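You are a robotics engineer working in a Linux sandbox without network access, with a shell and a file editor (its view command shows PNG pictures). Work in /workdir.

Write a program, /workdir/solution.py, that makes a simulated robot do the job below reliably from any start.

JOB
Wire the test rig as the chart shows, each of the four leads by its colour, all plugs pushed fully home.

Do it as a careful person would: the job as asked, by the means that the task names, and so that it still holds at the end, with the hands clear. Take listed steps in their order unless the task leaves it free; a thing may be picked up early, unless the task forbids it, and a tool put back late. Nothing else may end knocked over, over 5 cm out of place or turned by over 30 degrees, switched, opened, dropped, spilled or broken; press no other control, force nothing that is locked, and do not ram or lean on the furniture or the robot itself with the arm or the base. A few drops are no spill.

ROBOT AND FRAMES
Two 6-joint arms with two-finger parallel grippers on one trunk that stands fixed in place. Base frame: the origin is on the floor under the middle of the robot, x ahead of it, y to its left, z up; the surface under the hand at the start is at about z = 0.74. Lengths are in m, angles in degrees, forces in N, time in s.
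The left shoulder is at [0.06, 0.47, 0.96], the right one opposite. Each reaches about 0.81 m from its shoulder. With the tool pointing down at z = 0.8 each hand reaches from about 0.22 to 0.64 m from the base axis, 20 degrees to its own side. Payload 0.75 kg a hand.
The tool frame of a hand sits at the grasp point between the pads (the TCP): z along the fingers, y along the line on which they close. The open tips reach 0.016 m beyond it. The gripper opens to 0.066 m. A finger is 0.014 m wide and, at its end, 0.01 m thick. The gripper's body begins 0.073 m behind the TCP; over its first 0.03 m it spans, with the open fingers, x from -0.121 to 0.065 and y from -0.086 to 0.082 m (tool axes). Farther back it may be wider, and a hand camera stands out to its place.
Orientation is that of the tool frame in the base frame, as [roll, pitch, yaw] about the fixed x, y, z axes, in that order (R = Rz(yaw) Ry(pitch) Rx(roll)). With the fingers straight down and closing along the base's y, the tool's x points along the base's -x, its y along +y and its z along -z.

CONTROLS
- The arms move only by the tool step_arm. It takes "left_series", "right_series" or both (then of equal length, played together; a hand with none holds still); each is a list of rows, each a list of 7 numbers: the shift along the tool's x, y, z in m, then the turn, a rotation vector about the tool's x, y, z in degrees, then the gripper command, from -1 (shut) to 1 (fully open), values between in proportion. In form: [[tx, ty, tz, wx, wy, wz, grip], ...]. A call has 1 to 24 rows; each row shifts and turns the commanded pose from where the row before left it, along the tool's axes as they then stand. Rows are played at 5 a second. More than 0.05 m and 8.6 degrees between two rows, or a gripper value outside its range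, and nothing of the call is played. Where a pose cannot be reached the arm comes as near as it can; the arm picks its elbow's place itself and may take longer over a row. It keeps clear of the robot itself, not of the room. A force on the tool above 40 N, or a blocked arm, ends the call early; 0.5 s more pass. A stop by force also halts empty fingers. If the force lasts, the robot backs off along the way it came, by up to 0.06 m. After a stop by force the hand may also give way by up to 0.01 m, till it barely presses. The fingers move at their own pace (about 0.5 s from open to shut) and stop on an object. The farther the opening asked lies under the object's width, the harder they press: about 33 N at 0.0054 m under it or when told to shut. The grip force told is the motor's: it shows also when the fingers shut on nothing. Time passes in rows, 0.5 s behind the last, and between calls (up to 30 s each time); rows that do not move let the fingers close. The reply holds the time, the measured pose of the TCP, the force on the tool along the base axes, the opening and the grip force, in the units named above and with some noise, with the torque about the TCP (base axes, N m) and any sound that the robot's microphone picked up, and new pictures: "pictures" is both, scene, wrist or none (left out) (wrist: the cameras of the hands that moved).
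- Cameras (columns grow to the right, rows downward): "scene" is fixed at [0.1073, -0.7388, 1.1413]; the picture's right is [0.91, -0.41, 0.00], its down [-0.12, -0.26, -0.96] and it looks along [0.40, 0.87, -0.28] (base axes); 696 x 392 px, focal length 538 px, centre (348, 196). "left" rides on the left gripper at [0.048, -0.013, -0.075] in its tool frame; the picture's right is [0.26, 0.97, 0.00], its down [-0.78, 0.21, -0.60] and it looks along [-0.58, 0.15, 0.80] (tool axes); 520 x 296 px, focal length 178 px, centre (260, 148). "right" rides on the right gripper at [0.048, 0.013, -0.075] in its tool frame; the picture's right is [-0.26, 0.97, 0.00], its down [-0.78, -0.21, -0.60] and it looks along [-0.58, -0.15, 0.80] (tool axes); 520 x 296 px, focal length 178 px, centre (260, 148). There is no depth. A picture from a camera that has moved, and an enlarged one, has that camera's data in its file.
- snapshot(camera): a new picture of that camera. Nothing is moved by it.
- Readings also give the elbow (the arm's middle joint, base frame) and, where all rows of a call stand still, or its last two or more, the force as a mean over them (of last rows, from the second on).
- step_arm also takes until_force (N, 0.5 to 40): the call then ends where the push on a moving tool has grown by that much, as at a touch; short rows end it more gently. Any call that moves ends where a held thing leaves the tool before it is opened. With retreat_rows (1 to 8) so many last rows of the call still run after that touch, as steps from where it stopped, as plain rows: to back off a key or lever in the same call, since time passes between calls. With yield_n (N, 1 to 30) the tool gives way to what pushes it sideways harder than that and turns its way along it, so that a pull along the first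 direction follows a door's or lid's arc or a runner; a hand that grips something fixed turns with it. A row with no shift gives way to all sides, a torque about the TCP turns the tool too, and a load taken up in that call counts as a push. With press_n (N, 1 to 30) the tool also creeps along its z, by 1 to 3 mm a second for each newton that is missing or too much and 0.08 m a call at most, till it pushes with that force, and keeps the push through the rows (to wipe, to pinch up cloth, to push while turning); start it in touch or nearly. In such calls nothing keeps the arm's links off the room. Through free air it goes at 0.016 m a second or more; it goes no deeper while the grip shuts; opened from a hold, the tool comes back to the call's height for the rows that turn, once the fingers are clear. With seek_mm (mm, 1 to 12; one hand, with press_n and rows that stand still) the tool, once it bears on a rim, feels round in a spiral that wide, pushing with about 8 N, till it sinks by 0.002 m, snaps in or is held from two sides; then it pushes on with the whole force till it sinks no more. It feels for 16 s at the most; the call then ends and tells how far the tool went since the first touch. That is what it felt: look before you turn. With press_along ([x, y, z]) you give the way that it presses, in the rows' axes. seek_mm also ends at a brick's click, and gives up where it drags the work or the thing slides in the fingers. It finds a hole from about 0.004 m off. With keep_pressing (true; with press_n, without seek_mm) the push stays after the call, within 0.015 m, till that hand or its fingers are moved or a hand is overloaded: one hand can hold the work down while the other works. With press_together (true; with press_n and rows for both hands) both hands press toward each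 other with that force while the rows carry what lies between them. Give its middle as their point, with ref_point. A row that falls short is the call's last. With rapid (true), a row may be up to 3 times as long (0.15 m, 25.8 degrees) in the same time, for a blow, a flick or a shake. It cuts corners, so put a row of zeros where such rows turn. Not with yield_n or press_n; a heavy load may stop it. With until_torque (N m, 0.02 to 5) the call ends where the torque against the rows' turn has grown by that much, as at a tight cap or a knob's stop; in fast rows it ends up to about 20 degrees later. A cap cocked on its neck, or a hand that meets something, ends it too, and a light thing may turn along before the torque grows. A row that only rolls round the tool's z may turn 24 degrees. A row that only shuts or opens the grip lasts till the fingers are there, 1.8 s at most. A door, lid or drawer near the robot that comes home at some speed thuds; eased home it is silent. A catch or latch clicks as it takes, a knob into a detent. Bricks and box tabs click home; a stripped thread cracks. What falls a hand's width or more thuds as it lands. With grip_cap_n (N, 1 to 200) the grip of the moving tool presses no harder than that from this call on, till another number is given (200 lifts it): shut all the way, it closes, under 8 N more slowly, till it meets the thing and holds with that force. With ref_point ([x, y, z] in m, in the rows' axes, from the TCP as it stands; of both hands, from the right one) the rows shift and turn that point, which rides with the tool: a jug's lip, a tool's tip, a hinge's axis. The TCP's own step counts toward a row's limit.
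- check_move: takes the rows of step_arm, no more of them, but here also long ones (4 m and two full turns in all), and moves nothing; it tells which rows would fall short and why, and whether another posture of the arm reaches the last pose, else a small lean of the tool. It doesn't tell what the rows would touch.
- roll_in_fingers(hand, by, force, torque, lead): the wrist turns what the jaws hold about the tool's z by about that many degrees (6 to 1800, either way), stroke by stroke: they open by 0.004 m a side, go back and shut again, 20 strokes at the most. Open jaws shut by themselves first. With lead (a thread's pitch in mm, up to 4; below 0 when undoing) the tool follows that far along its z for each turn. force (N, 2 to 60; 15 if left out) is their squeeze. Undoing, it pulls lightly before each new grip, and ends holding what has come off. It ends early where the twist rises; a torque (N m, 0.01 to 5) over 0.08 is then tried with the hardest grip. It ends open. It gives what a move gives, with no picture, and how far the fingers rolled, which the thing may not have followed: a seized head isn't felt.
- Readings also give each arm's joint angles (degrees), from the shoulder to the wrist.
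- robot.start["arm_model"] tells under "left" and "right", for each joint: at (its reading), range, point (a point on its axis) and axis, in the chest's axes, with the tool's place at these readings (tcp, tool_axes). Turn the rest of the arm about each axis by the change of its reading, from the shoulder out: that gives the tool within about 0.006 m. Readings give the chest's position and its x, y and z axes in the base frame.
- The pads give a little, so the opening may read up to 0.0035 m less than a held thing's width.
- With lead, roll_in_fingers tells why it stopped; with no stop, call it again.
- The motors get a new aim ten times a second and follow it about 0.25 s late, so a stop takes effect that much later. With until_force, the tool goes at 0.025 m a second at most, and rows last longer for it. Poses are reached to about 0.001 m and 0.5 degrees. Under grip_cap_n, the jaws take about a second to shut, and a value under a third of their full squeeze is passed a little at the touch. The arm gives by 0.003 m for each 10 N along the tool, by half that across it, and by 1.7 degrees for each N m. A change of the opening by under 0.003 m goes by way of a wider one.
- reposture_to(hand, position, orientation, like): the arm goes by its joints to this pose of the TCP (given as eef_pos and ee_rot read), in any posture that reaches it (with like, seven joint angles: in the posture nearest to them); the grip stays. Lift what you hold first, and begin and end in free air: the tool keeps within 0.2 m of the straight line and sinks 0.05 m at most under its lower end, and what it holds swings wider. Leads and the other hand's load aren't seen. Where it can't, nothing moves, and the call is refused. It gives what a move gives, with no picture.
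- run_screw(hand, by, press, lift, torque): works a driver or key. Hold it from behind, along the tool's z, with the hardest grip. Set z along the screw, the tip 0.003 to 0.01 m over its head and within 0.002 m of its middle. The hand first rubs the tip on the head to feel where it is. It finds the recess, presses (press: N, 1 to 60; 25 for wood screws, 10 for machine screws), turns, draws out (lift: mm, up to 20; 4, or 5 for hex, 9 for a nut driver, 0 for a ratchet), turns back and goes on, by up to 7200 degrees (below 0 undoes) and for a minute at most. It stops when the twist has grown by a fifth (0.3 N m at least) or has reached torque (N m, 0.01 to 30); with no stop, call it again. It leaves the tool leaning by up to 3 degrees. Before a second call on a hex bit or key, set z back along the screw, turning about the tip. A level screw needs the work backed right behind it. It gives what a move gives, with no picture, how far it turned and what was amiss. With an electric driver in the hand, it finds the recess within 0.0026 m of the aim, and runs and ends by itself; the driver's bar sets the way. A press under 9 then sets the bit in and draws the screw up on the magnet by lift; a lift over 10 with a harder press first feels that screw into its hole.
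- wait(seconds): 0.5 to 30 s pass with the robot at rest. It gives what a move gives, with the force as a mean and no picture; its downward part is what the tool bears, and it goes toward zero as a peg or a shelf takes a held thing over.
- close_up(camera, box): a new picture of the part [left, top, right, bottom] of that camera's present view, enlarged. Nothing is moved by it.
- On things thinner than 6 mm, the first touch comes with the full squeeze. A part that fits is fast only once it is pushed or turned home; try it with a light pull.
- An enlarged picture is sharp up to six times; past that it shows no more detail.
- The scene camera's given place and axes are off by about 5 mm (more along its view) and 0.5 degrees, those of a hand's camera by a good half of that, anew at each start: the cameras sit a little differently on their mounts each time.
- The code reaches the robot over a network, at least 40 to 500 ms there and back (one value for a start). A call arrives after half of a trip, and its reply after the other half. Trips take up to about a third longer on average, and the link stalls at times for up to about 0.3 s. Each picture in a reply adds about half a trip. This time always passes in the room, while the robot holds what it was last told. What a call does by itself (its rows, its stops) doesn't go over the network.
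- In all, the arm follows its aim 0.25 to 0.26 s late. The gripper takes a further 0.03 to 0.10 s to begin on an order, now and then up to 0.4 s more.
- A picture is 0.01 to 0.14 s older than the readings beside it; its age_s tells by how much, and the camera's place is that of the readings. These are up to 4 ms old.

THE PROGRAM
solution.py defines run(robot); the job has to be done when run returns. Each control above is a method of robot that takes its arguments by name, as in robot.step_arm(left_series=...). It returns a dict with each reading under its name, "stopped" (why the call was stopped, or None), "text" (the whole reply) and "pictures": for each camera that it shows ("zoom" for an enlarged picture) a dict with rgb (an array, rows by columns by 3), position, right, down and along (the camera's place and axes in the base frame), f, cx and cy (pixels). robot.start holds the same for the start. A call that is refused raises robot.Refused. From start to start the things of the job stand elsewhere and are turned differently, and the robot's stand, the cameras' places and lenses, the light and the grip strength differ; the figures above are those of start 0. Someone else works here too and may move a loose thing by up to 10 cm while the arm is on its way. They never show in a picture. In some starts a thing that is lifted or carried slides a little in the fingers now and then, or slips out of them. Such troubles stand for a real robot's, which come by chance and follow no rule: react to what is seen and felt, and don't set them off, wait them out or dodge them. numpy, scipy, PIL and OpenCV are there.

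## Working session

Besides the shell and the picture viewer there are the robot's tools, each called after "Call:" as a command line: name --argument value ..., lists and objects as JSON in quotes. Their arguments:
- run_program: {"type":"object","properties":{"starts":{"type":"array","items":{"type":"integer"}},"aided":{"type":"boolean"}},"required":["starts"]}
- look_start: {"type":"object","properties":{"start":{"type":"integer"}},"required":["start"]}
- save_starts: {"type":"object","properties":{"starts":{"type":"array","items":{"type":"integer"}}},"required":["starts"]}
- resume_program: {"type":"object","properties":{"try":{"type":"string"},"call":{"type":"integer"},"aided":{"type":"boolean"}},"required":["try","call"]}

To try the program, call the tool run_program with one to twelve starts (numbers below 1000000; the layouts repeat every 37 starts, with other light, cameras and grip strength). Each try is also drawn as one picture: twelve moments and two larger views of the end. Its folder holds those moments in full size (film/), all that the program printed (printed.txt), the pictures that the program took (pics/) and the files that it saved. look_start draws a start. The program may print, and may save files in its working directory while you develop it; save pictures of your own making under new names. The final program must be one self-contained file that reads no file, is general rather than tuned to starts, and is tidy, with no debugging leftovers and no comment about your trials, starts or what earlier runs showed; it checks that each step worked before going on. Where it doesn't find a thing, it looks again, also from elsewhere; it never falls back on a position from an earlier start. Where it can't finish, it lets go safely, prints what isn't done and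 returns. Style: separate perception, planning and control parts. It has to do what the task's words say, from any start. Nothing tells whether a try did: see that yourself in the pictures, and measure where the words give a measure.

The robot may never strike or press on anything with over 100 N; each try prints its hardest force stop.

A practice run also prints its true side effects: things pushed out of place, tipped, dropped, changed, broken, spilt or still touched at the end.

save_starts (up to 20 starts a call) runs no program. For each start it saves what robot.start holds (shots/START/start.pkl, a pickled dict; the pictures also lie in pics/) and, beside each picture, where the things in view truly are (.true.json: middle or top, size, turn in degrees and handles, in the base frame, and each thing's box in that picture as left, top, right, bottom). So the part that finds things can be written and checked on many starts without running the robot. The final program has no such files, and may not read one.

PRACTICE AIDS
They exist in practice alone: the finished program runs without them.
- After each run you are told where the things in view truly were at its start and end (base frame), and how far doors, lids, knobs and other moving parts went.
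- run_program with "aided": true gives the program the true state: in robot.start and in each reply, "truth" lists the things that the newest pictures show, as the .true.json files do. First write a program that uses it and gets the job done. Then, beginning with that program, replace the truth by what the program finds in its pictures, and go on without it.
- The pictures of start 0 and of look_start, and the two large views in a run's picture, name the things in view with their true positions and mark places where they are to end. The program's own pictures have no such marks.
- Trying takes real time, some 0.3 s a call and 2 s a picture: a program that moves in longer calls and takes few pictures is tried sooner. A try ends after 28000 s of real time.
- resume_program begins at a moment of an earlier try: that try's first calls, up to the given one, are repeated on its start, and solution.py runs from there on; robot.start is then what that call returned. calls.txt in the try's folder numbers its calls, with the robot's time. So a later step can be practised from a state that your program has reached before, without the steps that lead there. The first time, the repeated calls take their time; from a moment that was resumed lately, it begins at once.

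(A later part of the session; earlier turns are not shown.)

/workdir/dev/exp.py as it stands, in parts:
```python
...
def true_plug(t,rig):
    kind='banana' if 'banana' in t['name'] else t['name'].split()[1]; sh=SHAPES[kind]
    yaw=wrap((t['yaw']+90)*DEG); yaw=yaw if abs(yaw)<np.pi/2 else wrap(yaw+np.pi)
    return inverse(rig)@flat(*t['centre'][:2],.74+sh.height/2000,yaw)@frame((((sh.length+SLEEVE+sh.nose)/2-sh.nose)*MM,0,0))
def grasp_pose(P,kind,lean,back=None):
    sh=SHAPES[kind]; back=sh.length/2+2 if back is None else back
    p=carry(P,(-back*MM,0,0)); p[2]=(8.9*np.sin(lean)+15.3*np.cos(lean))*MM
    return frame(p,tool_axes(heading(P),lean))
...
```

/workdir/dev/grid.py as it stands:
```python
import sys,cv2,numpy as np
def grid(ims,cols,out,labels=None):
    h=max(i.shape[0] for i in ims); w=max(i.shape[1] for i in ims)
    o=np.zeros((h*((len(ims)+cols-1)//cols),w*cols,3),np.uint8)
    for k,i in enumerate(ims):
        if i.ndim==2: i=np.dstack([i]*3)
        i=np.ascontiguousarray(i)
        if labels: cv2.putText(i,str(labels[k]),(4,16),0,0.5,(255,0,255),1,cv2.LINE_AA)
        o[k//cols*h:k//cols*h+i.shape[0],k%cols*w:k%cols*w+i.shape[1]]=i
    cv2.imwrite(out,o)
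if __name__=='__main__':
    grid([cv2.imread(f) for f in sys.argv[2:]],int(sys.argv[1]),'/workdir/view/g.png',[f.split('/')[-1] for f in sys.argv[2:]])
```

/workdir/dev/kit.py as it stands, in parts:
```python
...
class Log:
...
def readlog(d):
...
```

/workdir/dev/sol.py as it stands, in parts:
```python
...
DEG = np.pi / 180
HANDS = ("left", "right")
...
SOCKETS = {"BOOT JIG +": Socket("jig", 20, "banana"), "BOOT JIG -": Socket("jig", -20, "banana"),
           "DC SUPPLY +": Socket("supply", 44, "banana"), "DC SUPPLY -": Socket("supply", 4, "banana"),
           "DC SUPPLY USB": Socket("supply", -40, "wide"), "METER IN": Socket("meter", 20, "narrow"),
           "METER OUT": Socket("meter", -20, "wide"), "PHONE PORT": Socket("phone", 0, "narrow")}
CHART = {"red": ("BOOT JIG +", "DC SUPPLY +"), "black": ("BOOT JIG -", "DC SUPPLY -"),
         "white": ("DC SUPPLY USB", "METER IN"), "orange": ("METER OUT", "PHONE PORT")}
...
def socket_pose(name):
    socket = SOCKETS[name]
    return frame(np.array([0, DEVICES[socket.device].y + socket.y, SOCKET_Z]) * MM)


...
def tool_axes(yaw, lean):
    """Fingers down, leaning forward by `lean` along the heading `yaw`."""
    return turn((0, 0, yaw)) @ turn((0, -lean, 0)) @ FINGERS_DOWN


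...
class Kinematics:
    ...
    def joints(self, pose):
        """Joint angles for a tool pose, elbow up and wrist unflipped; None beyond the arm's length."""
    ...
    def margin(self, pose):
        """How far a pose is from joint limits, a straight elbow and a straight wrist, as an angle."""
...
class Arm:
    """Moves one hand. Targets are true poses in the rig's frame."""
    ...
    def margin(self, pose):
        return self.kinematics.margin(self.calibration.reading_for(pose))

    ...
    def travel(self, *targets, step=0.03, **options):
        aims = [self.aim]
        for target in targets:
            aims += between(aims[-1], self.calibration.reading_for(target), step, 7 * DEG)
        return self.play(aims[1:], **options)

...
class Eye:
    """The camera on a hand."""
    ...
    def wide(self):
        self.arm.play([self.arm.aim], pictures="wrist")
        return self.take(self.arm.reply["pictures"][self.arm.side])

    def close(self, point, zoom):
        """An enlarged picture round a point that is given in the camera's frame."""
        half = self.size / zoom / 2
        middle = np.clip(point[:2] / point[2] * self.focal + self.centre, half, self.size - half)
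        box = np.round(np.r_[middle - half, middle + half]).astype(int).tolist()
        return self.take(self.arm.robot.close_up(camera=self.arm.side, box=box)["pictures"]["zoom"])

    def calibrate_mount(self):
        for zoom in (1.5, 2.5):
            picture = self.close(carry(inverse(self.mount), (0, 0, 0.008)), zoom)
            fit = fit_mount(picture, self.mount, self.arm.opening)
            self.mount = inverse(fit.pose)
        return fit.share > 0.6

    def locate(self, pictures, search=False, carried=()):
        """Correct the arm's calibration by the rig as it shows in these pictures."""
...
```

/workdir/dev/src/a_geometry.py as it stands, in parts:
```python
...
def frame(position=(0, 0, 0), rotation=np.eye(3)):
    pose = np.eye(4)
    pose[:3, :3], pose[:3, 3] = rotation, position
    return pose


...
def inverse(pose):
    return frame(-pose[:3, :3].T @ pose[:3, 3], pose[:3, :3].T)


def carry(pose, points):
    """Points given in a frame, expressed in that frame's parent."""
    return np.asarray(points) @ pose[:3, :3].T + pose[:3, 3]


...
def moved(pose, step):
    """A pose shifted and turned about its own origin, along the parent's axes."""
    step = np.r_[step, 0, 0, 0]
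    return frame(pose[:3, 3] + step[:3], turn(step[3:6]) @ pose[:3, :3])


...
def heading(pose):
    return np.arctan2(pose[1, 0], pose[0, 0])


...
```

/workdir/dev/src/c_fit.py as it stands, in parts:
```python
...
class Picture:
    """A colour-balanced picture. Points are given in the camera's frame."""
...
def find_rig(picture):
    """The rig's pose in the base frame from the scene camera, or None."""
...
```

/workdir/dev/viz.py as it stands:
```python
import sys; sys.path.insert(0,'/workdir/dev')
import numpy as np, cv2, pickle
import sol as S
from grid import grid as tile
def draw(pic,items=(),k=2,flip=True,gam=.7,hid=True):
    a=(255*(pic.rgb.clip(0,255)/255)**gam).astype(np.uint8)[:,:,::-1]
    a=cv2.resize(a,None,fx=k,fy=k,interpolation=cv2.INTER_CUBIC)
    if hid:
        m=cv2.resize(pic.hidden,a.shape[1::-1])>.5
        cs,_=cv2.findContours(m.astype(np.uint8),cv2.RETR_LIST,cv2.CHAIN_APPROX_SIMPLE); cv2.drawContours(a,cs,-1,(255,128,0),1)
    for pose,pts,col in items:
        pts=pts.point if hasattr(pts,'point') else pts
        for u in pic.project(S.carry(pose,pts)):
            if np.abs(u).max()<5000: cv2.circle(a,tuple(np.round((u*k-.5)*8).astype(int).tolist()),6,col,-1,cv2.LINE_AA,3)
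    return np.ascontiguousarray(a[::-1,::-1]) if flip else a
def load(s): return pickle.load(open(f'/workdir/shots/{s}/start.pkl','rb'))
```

View /workdir/view/g.png

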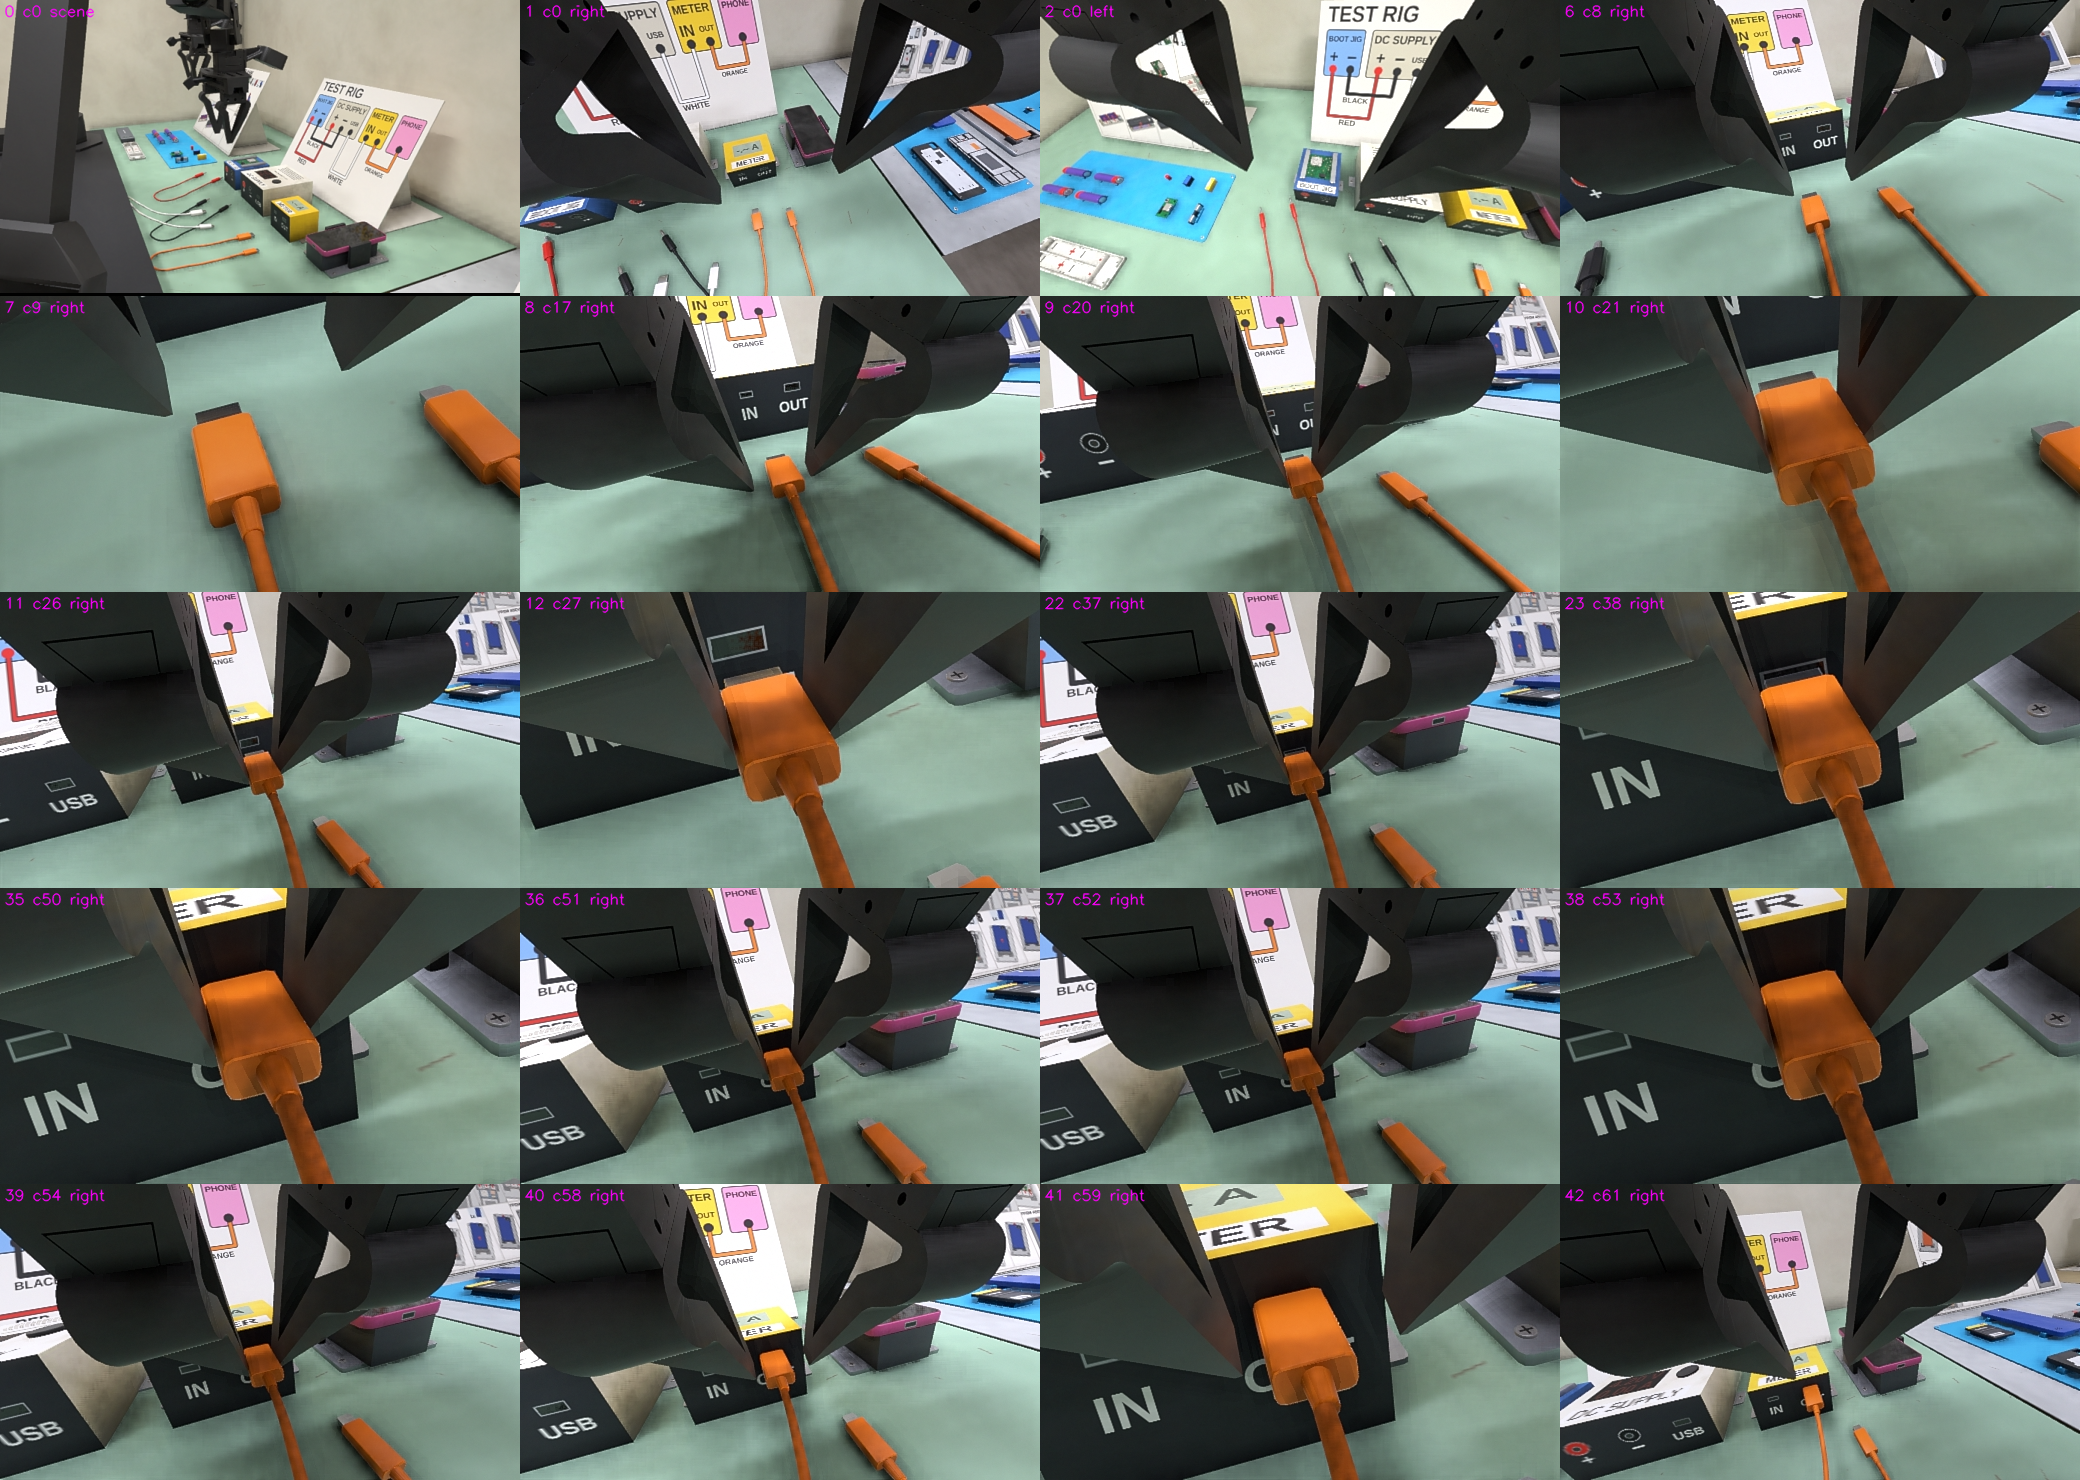

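```bash
cd /workdir; cat > dev/t3.py <<'EOF'
import sys; sys.path.insert(0,'/workdir/dev')
from viz import *; from sol import *; from exp import true_plug
import json,glob
R={}
for s in range(37):
    st=load(s); rig=find_rig(Picture(st['pictures']['scene'])); R[s]=rig
    T={}
    for f in glob.glob(f'/workdir/shots/{s}/pics/*.true.json'):
        d=json.load(open(f)); d=d['things'] if isinstance(d,dict) else d
        for t in d:
            if 'plug' in t['name']: T[(t['name'],tuple(t['centre']))]=t
    L=sorted([(true_plug(t,rig),t) for t in T.values()],key=lambda a:-a[0][1,3])
    print(s,f'{rig[0,3]:.3f} {rig[1,3]:.3f}',' '.join(f"{t['name'][0]}{t['name'].split()[1][0]}({P[0,3]*1e3:.0f},{P[1,3]*1e3:.0f},{heading(P)/DEG:.0f}{'' if abs(t['tilt']-90)<6 else '!%d'%t['tilt']})" for P,t in L))
pickle.dump(R,open('/workdir/dev/rigs.pkl','wb'))
EOF
python dev/t3.py
```

```text
0 0.449 0.068 rb(-36,241,28) rb(-6,184,28) bb(-85,59,32) bb(-50,5,33) ww(-112,2,-8) wn(-114,-70,-11) ow(-57,-142,-1) on(-69,-198,-0)
1 0.512 0.001 rb(-131,142,29) rb(-100,86,29) bb(-72,15,11) bb(-61,-48,11) ww(-117,-108,-17) wn(-129,-160,-14) ow(-105,-222,34) on(-70,-275,34)
2 0.509 0.112 rb(-116,66,13) bb(-101,41,16) rb(-94,1,7) bb(-95,-27,-31) ww(-83,-108,-21) wn(-108,-167,-24) ow(-155,-215,37) on(-117,-267,37)
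3 0.521 0.169 rb(-19,224,-23) rb(-45,166,-23) bb(-95,48,-22) bb(-119,-12,-22) ww(-82,-90,-14) wn(-98,-152,-14) ow(-79,-232,-9) on(-89,-295,-9)
4 0.514 0.096 rb(-67,149,-11) rb(-80,85,-11) bb(-90,-54,1) ww(-72,-86,6) bb(-89,-118,1) wn(-66,-150,6) ow(-102,-231,-0) on(-102,-295,-0)
5 0.455 0.209 rb(-53,136,23) rb(-27,77,23) bb(-79,6,-24) bb(-104,-54,-24) ww(-30,-112,16) wn(-12,-173,16) ow(-77,-221,17) on(-59,-282,17)
6 0.502 0.120 rb(-42,149,-15) rb(-59,87,-15) bb(-103,14,5) bb(-98,-50,5) ww(-24,-117,-38) wn(-64,-167,-38) ow(-39,-238,-28) on(-69,-294,-28)
7 0.504 0.160 rb(-13,239,-24) rb(-40,181,-24) bb(-27,110,-9) bb(-38,47,-9) ww(-21,-116,12) ow(-128,-134,-23) wn(-8,-178,12) on(-153,-193,-23)
8 0.457 0.058 rb(-32,218,-16) rb(-49,156,-16) bb(-78,65,4) bb(-73,1,4) ww(-80,-102,4) wn(-76,-166,4) ow(-45,-217,-8) on(-53,-280,-8)
9 0.508 0.108 rb(-62,221,30) rb(-30,165,30) bb(-107,16,26) bb(-76,-38,24) ww(-97,-169,-25) wn(-121,-174,-4) ow(-16,-290,-21) on(-39,-350,-21)
10 0.506 0.164 rb(-31,119,-36) rb(-68,67,-36) bb(-99,20,-1) bb(-100,-44,-1) ww(-98,-127,-10) wn(-110,-190,-10) ow(-28,-293,1) on(-28,-357,1)
11 0.508 0.115 rb(-96,147,-4) rb(-101,83,-4) bb(-63,22,8) bb(-54,-42,8) ww(-34,-110,-18) ow(-167,-129,-6) wn(-53,-171,-18) on(-173,-192,-6)
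12 0.510 0.097 rb(-45,153,-26) rb(-74,95,-26) bb(-89,8,-39) bb(-130,-42,-39) ww(-38,-104,-22) ow(-149,-128,3) wn(-62,-164,-22) on(-146,-192,3)
13 0.455 0.051 rb(-86,150,-9) rb(-96,87,-9) bb(-127,21,26) bb(-99,-37,26) ww(-118,-91,10) wn(-106,-154,10) ow(-11,-273,-17) on(-29,-334,-17)
14 0.510 0.155 rb(-21,198,-22) rb(-46,139,-22) bb(-75,57,-18) bb(-95,-4,-18) ww(-92,-92,0) wn(-92,-156,0) ow(-29,-192,-31) on(-62,-246,-31)
15 0.504 0.007 rb(-16,213,-32) rb(-50,159,-32) bb(-62,19,-13) bb(-76,-44,-13) ww(-127,-90,17) wn(-105,-150,16) ow(-107,-221,-25) on(-155,-268,-20)
16 0.491 0.114 rb(-34,217,32) rb(0,163,32) bb(-37,-4,-30) bb(-69,-60,-30) ww(-28,-109,-17) wn(-47,-171,-17) ow(-109,-210,-23) on(-132,-269,-23)
17 0.515 0.102 bb(-68,104,17) rb(-145,68,-1) bb(-49,43,17) rb(-147,4,-1) ww(-74,-89,24) wn(-49,-147,24) ow(-42,-256,17) on(-22,-317,17)
18 0.504 0.057 rb(-119,163,-9) bb(-20,103,-33) rb(-128,100,-9) bb(-54,49,-33) ww(-92,-112,8) wn(-82,-176,8) ow(-112,-242,-3) on(-115,-305,-3)
19 0.553 0.205 rb(-16,231,-7) rb(-24,167,-7) bb(-44,40,6) bb(-37,-23,6) ww(-43,-107,21) wn(-21,-168,21) ow(-116,-185,7) on(-109,-248,6)
20 0.503 0.008 rb(-24,161,-22) rb(-47,101,-22) bb(-68,62,28) bb(-37,5,28) ww(-98,-53,28) wn(-69,-110,27) ow(-15,-198,-8) on(-24,-263,-8)
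21 0.557 0.213 rb(-39,223,4) rb(-34,159,4) bb(-95,56,-9) bb(-105,-8,-9) ww(-43,-75,-19) wn(-65,-135,-19) ow(-34,-174,26) on(-5,-231,26)
22 0.516 0.175 rb(-45,152,-29) rb(-75,95,-29) bb(-124,26,-1) bb(-125,-38,-1) ww(-127,-126,5) wn(-121,-190,5) ow(-180,-212,18) on(-161,-272,18)
23 0.503 0.221 rb(-119,119,17) rb(-101,58,17) bb(-113,11,13) bb(-99,-51,13) ww(-100,-120,-7) wn(-108,-184,-7) ow(-13,-196,-1) on(-16,-260,-1)
24 0.501 0.118 rb(-69,61,4) bb(-70,33,4) rb(-66,-2,4) bb(-66,-32,3) ww(-75,-104,-7) wn(-84,-168,-7) ow(-37,-236,20) on(-15,-297,20)
25 0.511 0.108 bb(-21,134,-20) rb(-120,117,-21) bb(-48,75,-20) rb(-141,56,-18) ww(-67,-63,-10) wn(-79,-126,-10) ow(-70,-210,-2) on(-73,-273,-2)
26 0.455 0.005 rb(-119,164,3) bb(-31,114,-26) rb(-116,100,3) bb(-59,56,-26) ww(-106,-64,-2) wn(-109,-125,-4) ow(-29,-141,-27) on(-62,-196,-22)
27 0.544 0.169 rb(-66,150,-20) bb(-6,102,-18) rb(-90,90,-20) bb(-26,41,-18) ww(-70,-21,-30) wn(-103,-76,-30) ow(-54,-229,8) on(-46,-293,8)
28 0.501 0.113 rb(-68,207,10) rb(-57,144,10) bb(-49,6,-3) bb(-52,-58,-3) ww(-99,-116,20) wn(-79,-177,17) ow(-95,-231,-5) on(-105,-294,-7)
29 0.551 0.156 rb(-43,210,-30) rb(-75,154,-30) bb(-80,40,1) bb(-79,-24,1) ww(-75,-60,-1) wn(-77,-124,-1) ow(-59,-189,22) on(-34,-249,22)
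30 0.511 0.201 rb(-101,146,-11) rb(-113,83,-11) bb(-40,78,-24) bb(-67,19,-24) ww(-168,11,4) wn(-164,-52,4) ow(-71,-240,17) on(-53,-301,17)
31 0.456 0.009 rb(-18,181,-32) rb(-51,127,-32) bb(-111,31,39) bb(-71,-18,39) ww(-65,-73,28) wn(-35,-129,28) ow(-130,-209,6) on(-124,-273,6)
32 0.560 0.202 rb(-132,168,15) rb(-115,105,15) bb(-86,17,13) bb(-64,-40,9) ww(-119,-107,14) wn(-82,-151,15) ow(-77,-231,31) on(-45,-287,31)
33 0.509 0.096 rb(-55,249,24) rb(-29,191,24) bb(-81,43,-14) bb(-97,-20,-14) ww(-51,-88,1) wn(-49,-152,1) ow(-129,-216,37) on(-90,-266,37)
34 0.509 0.116 rb(-65,183,16) rb(-45,123,14) bb(-92,71,-19) bb(-110,-3,-28) ww(-100,-127,23) wn(-74,-186,23) ow(-127,-251,-19) on(-144,-314,-21)
35 0.502 0.111 rb(-111,133,-37) bb(-39,106,3) rb(-149,82,-37) bb(-36,42,3) ww(-130,-15,8) wn(-121,-79,8) ow(-83,-247,-1) on(-84,-311,-1)
36 0.503 0.111 rb(-139,52,-13) bb(-46,-5,-18) rb(-154,-10,-14) bb(-66,-67,-18) ww(-71,-133,-10) ow(-188,-194,20) wn(-83,-196,-10) on(-164,-243,25)
```

```bash
cd /workdir; ls -l --time-style=full-iso runs/012_start0 | head -20; cat > dev/t4.py <<'EOF'
import sys; sys.path.insert(0,'/workdir/dev')
from viz import *; from sol import *; from exp import true_plug,grasp_pose
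import json,glob
np.set_printoptions(precision=0,suppress=True,linewidth=200)
R=pickle.load(open('/workdir/dev/rigs.pkl','rb'))
for s in range(37):
    st=load(s); rig=R[s]; K={h:Kinematics(st,h) for h in HANDS}
    T={}
    for f in glob.glob(f'/workdir/shots/{s}/pics/*.true.json'):
        d=json.load(open(f)); d=d['things'] if isinstance(d,dict) else d
        for t in d:
            if 'plug' in t['name']: T[(t['name'],tuple(t['centre']))]=t
    out=[]
    for col,socks in CHART.items():
        L=sorted([true_plug(t,rig) for t in T.values() if t['name'].startswith(col)],key=lambda P:-P[1,3])
        for P,n in zip(L,socks):
            kind=SOCKETS[n].kind; best=[]
            for h in HANDS:
                for lean in (20,25,30,35,40):
                    G=grasp_pose(P,kind,lean*DEG); I=socket_pose(n)@inverse(P)@G
                    m=min(K[h].margin(rig@X) for X in (G,moved(G,(-.02,0,.04)),I,moved(I,(.015,0,0)),moved(I,(-.05,0,0))))
                    best.append((min(m/DEG,20)-abs(lean-30)*.3,m/DEG,h[0],lean))
            b=max(best); out.append(f'{b[2]}{b[3]}:{b[1]:.0f}')
    looks=[max(K[h].margin(rig@frame((-.205,y,.196),tool_axes(0,20*DEG)))/DEG for h in HANDS) for y in (.3,.17,.02,-.12,-.26,-.4)]
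    print(s,f'{rig[0,3]:.3f} {rig[1,3]:.3f}',' '.join(out),np.array(looks))
print({h:K[h].limits/DEG for h in HANDS})
EOF
python dev/t4.py
```

```text
total 10844
-rw-r--r-- 1 agent agent    1162 1970-01-01 00:00:00.000000000 +0000 calls.txt
drwxr-xr-x 2 agent agent    4096 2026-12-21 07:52:57.365588841 +0000 film
-rw-r--r-- 1 agent agent 1499888 1970-01-01 00:00:00.000000000 +0000 film.png
-rw-r--r-- 1 agent agent 9579644 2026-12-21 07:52:42.809588495 +0000 log.pkl
drwxr-xr-x 2 agent agent    4096 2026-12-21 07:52:42.787353860 +0000 pics
-rw-r--r-- 1 agent agent    3391 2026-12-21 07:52:21.377587987 +0000 printed.txt
-rw-r--r-- 1 agent agent     673 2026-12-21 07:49:31.441073750 +0000 solution.pyTraceback (most recent call last):
  File "/workdir/dev/t4.py", line 7, in <module>
    st=load(s); rig=R[s]; K={h:Kinematics(st,h) for h in HANDS}
                               ~~~~~~~~~~^^^^^^
  File "/workdir/dev/sol.py", line 459, in __init__
    model, chest = start["arm_model"][side], np.array([0, 0, start["chest position"][2]])
                   ~~~~~^^^^^^^^^^^^^
KeyError: 'arm_model'
```

```bash
cd /workdir; sed -i "s/st=load(s); rig=R\[s\]; K={h:Kinematics(st,h) for h in HANDS}/rig=R[s]/; s/^for s in range(37):/import kit; st=kit.readlog('\/workdir\/runs\/012_start0')[0][2]; K={h:Kinematics(st,h) for h in HANDS}\nfor s in range(37):/" dev/t4.py; python dev/t4.py
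```

```text
0 0.449 0.068 l20:14 l30:25 l20:19 l30:18 l30:21 r30:19 r30:26 r20:17 [30. 43. 51. 52. 44. 34.]
1 0.512 0.001 l25:21 l30:16 l30:14 r35:7 r30:15 r30:23 r20:-1 r40:3 [37. 43. 42. 47. 38. 34.]
2 0.509 0.112 l20:13 l30:19 l20:17 l20:14 l30:20 r35:12 r20:7 r20:4 [33. 37. 46. 40. 45. 37.]
3 0.521 0.169 l20:4 l40:1 l40:6 l40:9 l25:19 l30:14 r40:7 r30:24 [32. 35. 42. 46. 49. 39.]
4 0.514 0.096 l40:8 l40:11 l20:18 l30:12 l30:15 r30:13 r30:20 r35:15 [33. 37. 47. 42. 44. 37.]
5 0.455 0.209 l40:7 l20:12 l40:8 l40:12 l30:18 l30:15 l30:11 r20:20 [27. 30. 42. 50. 51. 44.]
6 0.502 0.120 l40:6 l40:8 l20:16 l30:23 l25:18 r30:7 r30:18 r30:20 [33. 38. 46. 39. 45. 38.]
7 0.504 0.160 l40:5 l40:2 l40:7 l20:12 l30:13 r40:1 l35:8 r30:19 [33. 36. 43. 46. 49. 39.]
8 0.457 0.058 l40:7 l40:10 l20:20 l30:25 r30:11 r30:19 r30:22 r30:13 [32. 42. 51. 52. 44. 34.]
9 0.508 0.108 l20:13 l30:20 l20:17 l30:18 l30:14 r30:11 r30:19 r30:19 [34. 37. 46. 41. 45. 37.]
10 0.506 0.164 l20:4 l20:2 l20:12 l25:20 l30:23 l30:16 r35:10 r20:18 [33. 36. 42. 47. 49. 40.]
11 0.508 0.115 l30:5 l40:17 l20:16 l30:22 l30:17 r35:11 r30:17 r30:20 [33. 37. 46. 39. 45. 38.]
12 0.510 0.097 l20:4 l20:6 l20:11 l20:14 l30:16 r30:13 r30:20 r25:20 [34. 38. 47. 43. 44. 37.]
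13 0.455 0.051 l40:14 l40:19 l30:17 l30:14 r30:13 r40:21 r30:21 r30:12 [33. 43. 52. 52. 43. 33.]
14 0.510 0.155 l40:4 l20:1 l40:7 l20:11 l30:24 l30:14 l35:6 r30:18 [33. 35. 43. 45. 49. 39.]
15 0.504 0.007 l20:8 l20:9 l30:22 l30:11 r30:13 r40:13 r30:19 r20:14 [37. 43. 44. 48. 39. 34.]
16 0.491 0.114 l20:12 l30:20 l20:15 l20:20 l30:18 r30:13 r30:20 r25:20 [32. 39. 47. 41. 45. 38.]
17 0.515 0.102 l20:14 l30:21 l20:18 l30:25 l30:7 r30:11 r20:15 r20:11 [33. 37. 47. 41. 44. 37.]
18 0.504 0.057 l35:11 l40:18 l20:12 l20:14 r40:6 r25:17 r35:19 r35:12 [35. 40. 51. 50. 42. 36.]
19 0.553 0.205 l20:6 l20:6 l20:12 l20:23 l30:15 l30:-3 l35:10 r30:14 [31. 32. 39. 50. 45. 41.]
20 0.503 0.008 l20:13 l20:15 l30:16 r35:6 r25:13 r20:15 r30:19 r20:14 [37. 43. 44. 48. 39. 35.]
21 0.557 0.213 l20:4 l20:8 l20:6 l20:11 l20:21 l30:14 l30:-5 r35:12 [31. 32. 38. 49. 43. 42.]
22 0.516 0.175 l40:3 l20:-1 l20:12 l30:18 l30:23 l30:13 l30:7 r40:15 [33. 35. 42. 47. 50. 39.]
23 0.503 0.221 l20:4 l20:13 l20:7 l20:18 l25:19 l30:24 l30:14 r30:15 [33. 35. 40. 49. 46. 43.]
24 0.501 0.118 l20:12 l30:19 l20:16 l30:24 l30:20 r30:10 r20:15 r20:13 [33. 38. 46. 40. 45. 37.]
25 0.511 0.108 l40:7 l40:13 l20:7 l20:10 l30:20 r30:11 r30:18 r30:18 [33. 37. 46. 40. 45. 37.]
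26 0.455 0.005 l30:18 l30:24 l20:12 l20:14 r30:21 r30:24 r30:19 r20:11 [38. 45. 47. 49. 42. 29.]
27 0.544 0.169 l20:1 l40:4 l20:11 l20:14 l20:13 l25:7 r40:2 r25:19 [31. 34. 42. 44. 49. 39.]
28 0.501 0.113 l30:6 l40:18 l20:16 l30:23 l30:10 r30:11 r30:19 r30:19 [34. 38. 46. 40. 45. 38.]
29 0.551 0.156 l20:6 l40:4 l20:16 l30:20 l30:21 l40:9 r40:4 r25:18 [31. 34. 42. 42. 48. 38.]
30 0.511 0.201 l30:-3 l35:6 l20:2 l20:4 l35:19 l30:21 r40:-1 r20:18 [33. 34. 40. 51. 49. 41.]
31 0.456 0.009 l20:5 l20:7 l20:18 r25:11 r20:17 r20:12 r40:19 r30:8 [38. 45. 47. 49. 42. 29.]
32 0.560 0.202 l25:4 l30:10 l20:13 l20:23 l30:20 l30:14 r30:-57 r25:11 [30. 32. 39. 49. 45. 41.]
33 0.509 0.096 l20:13 l30:20 l20:15 l20:22 l30:14 r30:13 r20:7 r20:5 [34. 38. 47. 43. 44. 37.]
34 0.509 0.116 l20:13 l30:18 l40:9 l20:11 l30:5 r30:9 r30:17 r30:19 [33. 37. 46. 39. 45. 37.]
35 0.502 0.111 l35:-2 l35:0 l20:16 l30:19 l30:21 r30:11 r30:19 r40:17 [34. 38. 46. 41. 45. 37.]
36 0.503 0.111 l20:10 l40:18 l20:16 l25:21 l30:15 r30:11 r40:18 r40:13 [34. 38. 46. 41. 45. 37.]
{'left': array([[-175.,  175.],
       [-104.,   70.],
       [   2.,  178.],
       [-175.,  175.],
       [-105.,  126.],
       [-175.,  175.]]), 'right': array([[-175.,  175.],
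       [-104.,   70.],
       [   2.,  178.],
       [-175.,  175.],
       [-105.,  126.],
       [-175.,  175.]])}
```

```bash
cd /workdir; python - <<'EOF'
s=open('dev/t4.py').read()
s=s.replace("(20,25,30,35,40)","(5,10,15,20,25,30,35,40,45)")
s=s.replace("m=min(K[h].margin(rig@X) for X in (G,moved(G,(-.02,0,.04)),I,moved(I,(.015,0,0)),moved(I,(-.05,0,0))))",
"Q=[K[h].joints(rig@X) for X in (G,moved(G,(-.02,0,.04)),I,moved(I,(.015,0,0)),moved(I,(-.05,0,0)))]\n                    if any(q is None for q in Q): continue\n                    Q=np.array(Q); m=min(Q[:,2].min(),Q[:,4].min())-12*DEG; w=(Q[:,2].min()/DEG,Q[:2,4].min()/DEG,Q[2:,4].min()/DEG,np.abs(Q[:,3]).max()/DEG)")
s=s.replace("h[0],lean))","h[0],lean,w))").replace("b=max(best); out.append(f'{b[2]}{b[3]}:{b[1]:.0f}')","b=max(best+[(-99,-99,'-',0,(0,0,0,0))]); out.append(f'{b[2]}{b[3]}'+(':e%d,w%d/%d,r%d'%b[4] if b[1]<14 else ''))")
s=s.replace(",np.array(looks))",")")
open('dev/t4.py','w').write(s)
EOF
python dev/t4.py; python - <<'EOF'
import sys; sys.path.insert(0,'/workdir/dev')
from sol import *; import kit
st=kit.readlog('/workdir/runs/012_start0')[0][2]; k=Kinematics(st,'right'); print(k.points,k.tool[:3,3],k.rest/DEG)
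EOF
```

```text
0 0.449 0.068 l45 l30 l20 l30 r30 r30 r30 r15
1 0.512 0.001 l25 l30 l30 r30 r30 r30 r5 r5
2 0.509 0.112 l10 l30 l15 l15 l30 r30 r10 r10
3 0.521 0.169 l5 l5 l5 l10 l25 l30 l30 r30
4 0.514 0.096 l10 l10 l15 l30 l30 r30 r30 r10
5 0.455 0.209 l45 l10 l5 l45 l30 l30 l30 r20
6 0.502 0.120 l5 l10 l15 l30 l25 r30 r30 r30
7 0.504 0.160 l5 l5 l10 l10 l30 r40 r30 r30
8 0.457 0.058 l45 l45 l20 l30 l30 r30 r30 r10
9 0.508 0.108 l10 l30 l15 l30 l30 r30 r30 r30
10 0.506 0.164 l10 l5 l10 l25 l30 l30 r30 r15
11 0.508 0.115 l5 l45 l15 l30 l30 r30 r30 r30
12 0.510 0.097 l10 l10 l15 l15 l30 r30 r30 r25
13 0.455 0.051 l45 l40 l30 l30 l30 r40 r30 r45
14 0.510 0.155 l5 l5 l10 l10 l30 l30 r30 r30
15 0.504 0.007 l10 l10 l30 l30 r15 r10 r30 r5
16 0.491 0.114 l10 l30 l15 l20 l30 r30 r30 r25
17 0.515 0.102 l10 l30 l15 l30 l30 r25 r15 r10
18 0.504 0.057 l5 l45 l15 l15 l30 r20 r35 r5
19 0.553 0.205 l10 l10 l15 l20 l30 l35 l30 r30
20 0.503 0.008 l15 l15 l30 l30 r20 r15 r30 r15
21 0.557 0.213 l10 l10 l10 l10 l20 l25 l40 r30
22 0.516 0.175 l5 l5 l10 l30 l30 l30 l30 r45
23 0.503 0.221 l5 l5 l10 l15 l25 l30 l30 r30
24 0.501 0.118 l10 l30 l15 l30 l30 r30 r15 r15
25 0.511 0.108 l5 l45 l10 l10 l30 r30 r30 r30
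26 0.455 0.005 l30 l30 l15 l15 r30 r30 r30 r10
27 0.544 0.169 l5 l5 l15 l15 l15 l20 r40 r25
28 0.501 0.113 l5 l40 l15 l30 l30 r20 r30 r30
29 0.551 0.156 l10 l5 l15 l30 l30 l30 r35:e33,w25/51,r41 r20
30 0.511 0.201 l5 l5 l5 l10 l35 l30 r45 r20
31 0.456 0.009 l10 l10 l30 l25 r15 r15 r40 r45
32 0.560 0.202 l5 l5 l15 l20 l30 l30 -0:e0,w0/0,r0 r20
33 0.509 0.096 l10 l30 l15 l20 l30 r30 r10 r10
34 0.509 0.116 l10 l30 l10 l10 l30 r20 r30 r30
35 0.502 0.111 l5 l45 l15 l30 l30 r30 r30 r40
36 0.503 0.111 l10 l15 l15 l25 l30 r30 r45 r45
{'left': array([[-175.,  175.],
       [-104.,   70.],
       [   2.,  178.],
       [-175.,  175.],
       [-105.,  126.],
       [-175.,  175.]]), 'right': array([[-175.,  175.],
       [-104.,   70.],
       [   2.,  178.],
       [-175.,  175.],
       [-105.,  126.],
       [-175.,  175.]])}
[[ 0.06   -0.47    0.9122]
 [ 0.06   -0.47    0.9603]
 [ 0.1569 -0.3439  1.2215]
 [ 0.2776 -0.187   1.1927]
 [ 0.3379 -0.1085  1.1783]
 [ 0.337  -0.1094  1.0736]] [ 0.3363 -0.1102  0.9786] [52.45 20.11 78.16  0.09 82.39 52.27]
```

```bash
cd /workdir; cat > solution.py <<'EOF'
import sys; sys.path.insert(0,'/workdir/dev')
from exp import *
import pickle
def run(robot):
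    robot=kit.Log(robot); tr=robot.start['truth']; tr=tr['things'] if isinstance(tr,dict) else tr
    rig=find_rig(Picture(robot.start['pictures']['scene'])); out=[]
    A={h:Arm(robot,h,rig) for h in HANDS}; E={h:Eye(A[h]) for h in HANDS}
    park=lambda s: inverse(rig)@frame((.33,s*.42,1.0),tool_axes(0,0))
    A['right'].travel(park(-1),step=.045)
    for h,s,ys in (('left',1,(.15,0)),('right',-1,(-.13,-.26))):
        a,e=A[h],E[h]
        a.grip=0; a.travel(frame((-.17,ys[0],.15),tool_axes(0,10*DEG)),step=.045)
        ok=e.calibrate_mount(); a.grip=1; res=[]
        for k,y in enumerate(ys):
            a.travel(frame((-.205,y+s*.02,.196),tool_axes(s*12*DEG,20*DEG))); w=e.wide(); f=e.locate([w],k==0)
            z=e.close(carry(inverse(e.pose),(-.115,y,0)),2); out.append((h,e.pose,e.mount,a.opening,w,z)); res+=[round(f.share,2),int(f.count)]
        print(h,ok,e.mount[:3,3]*1e3,res,a.calibration.state[:6]/DEG)
        if h=='left': a.travel(park(s),step=.045)
    pickle.dump((rig,tr,out),open('views.pkl','wb'))
EOF
```

```text
(no output)
```

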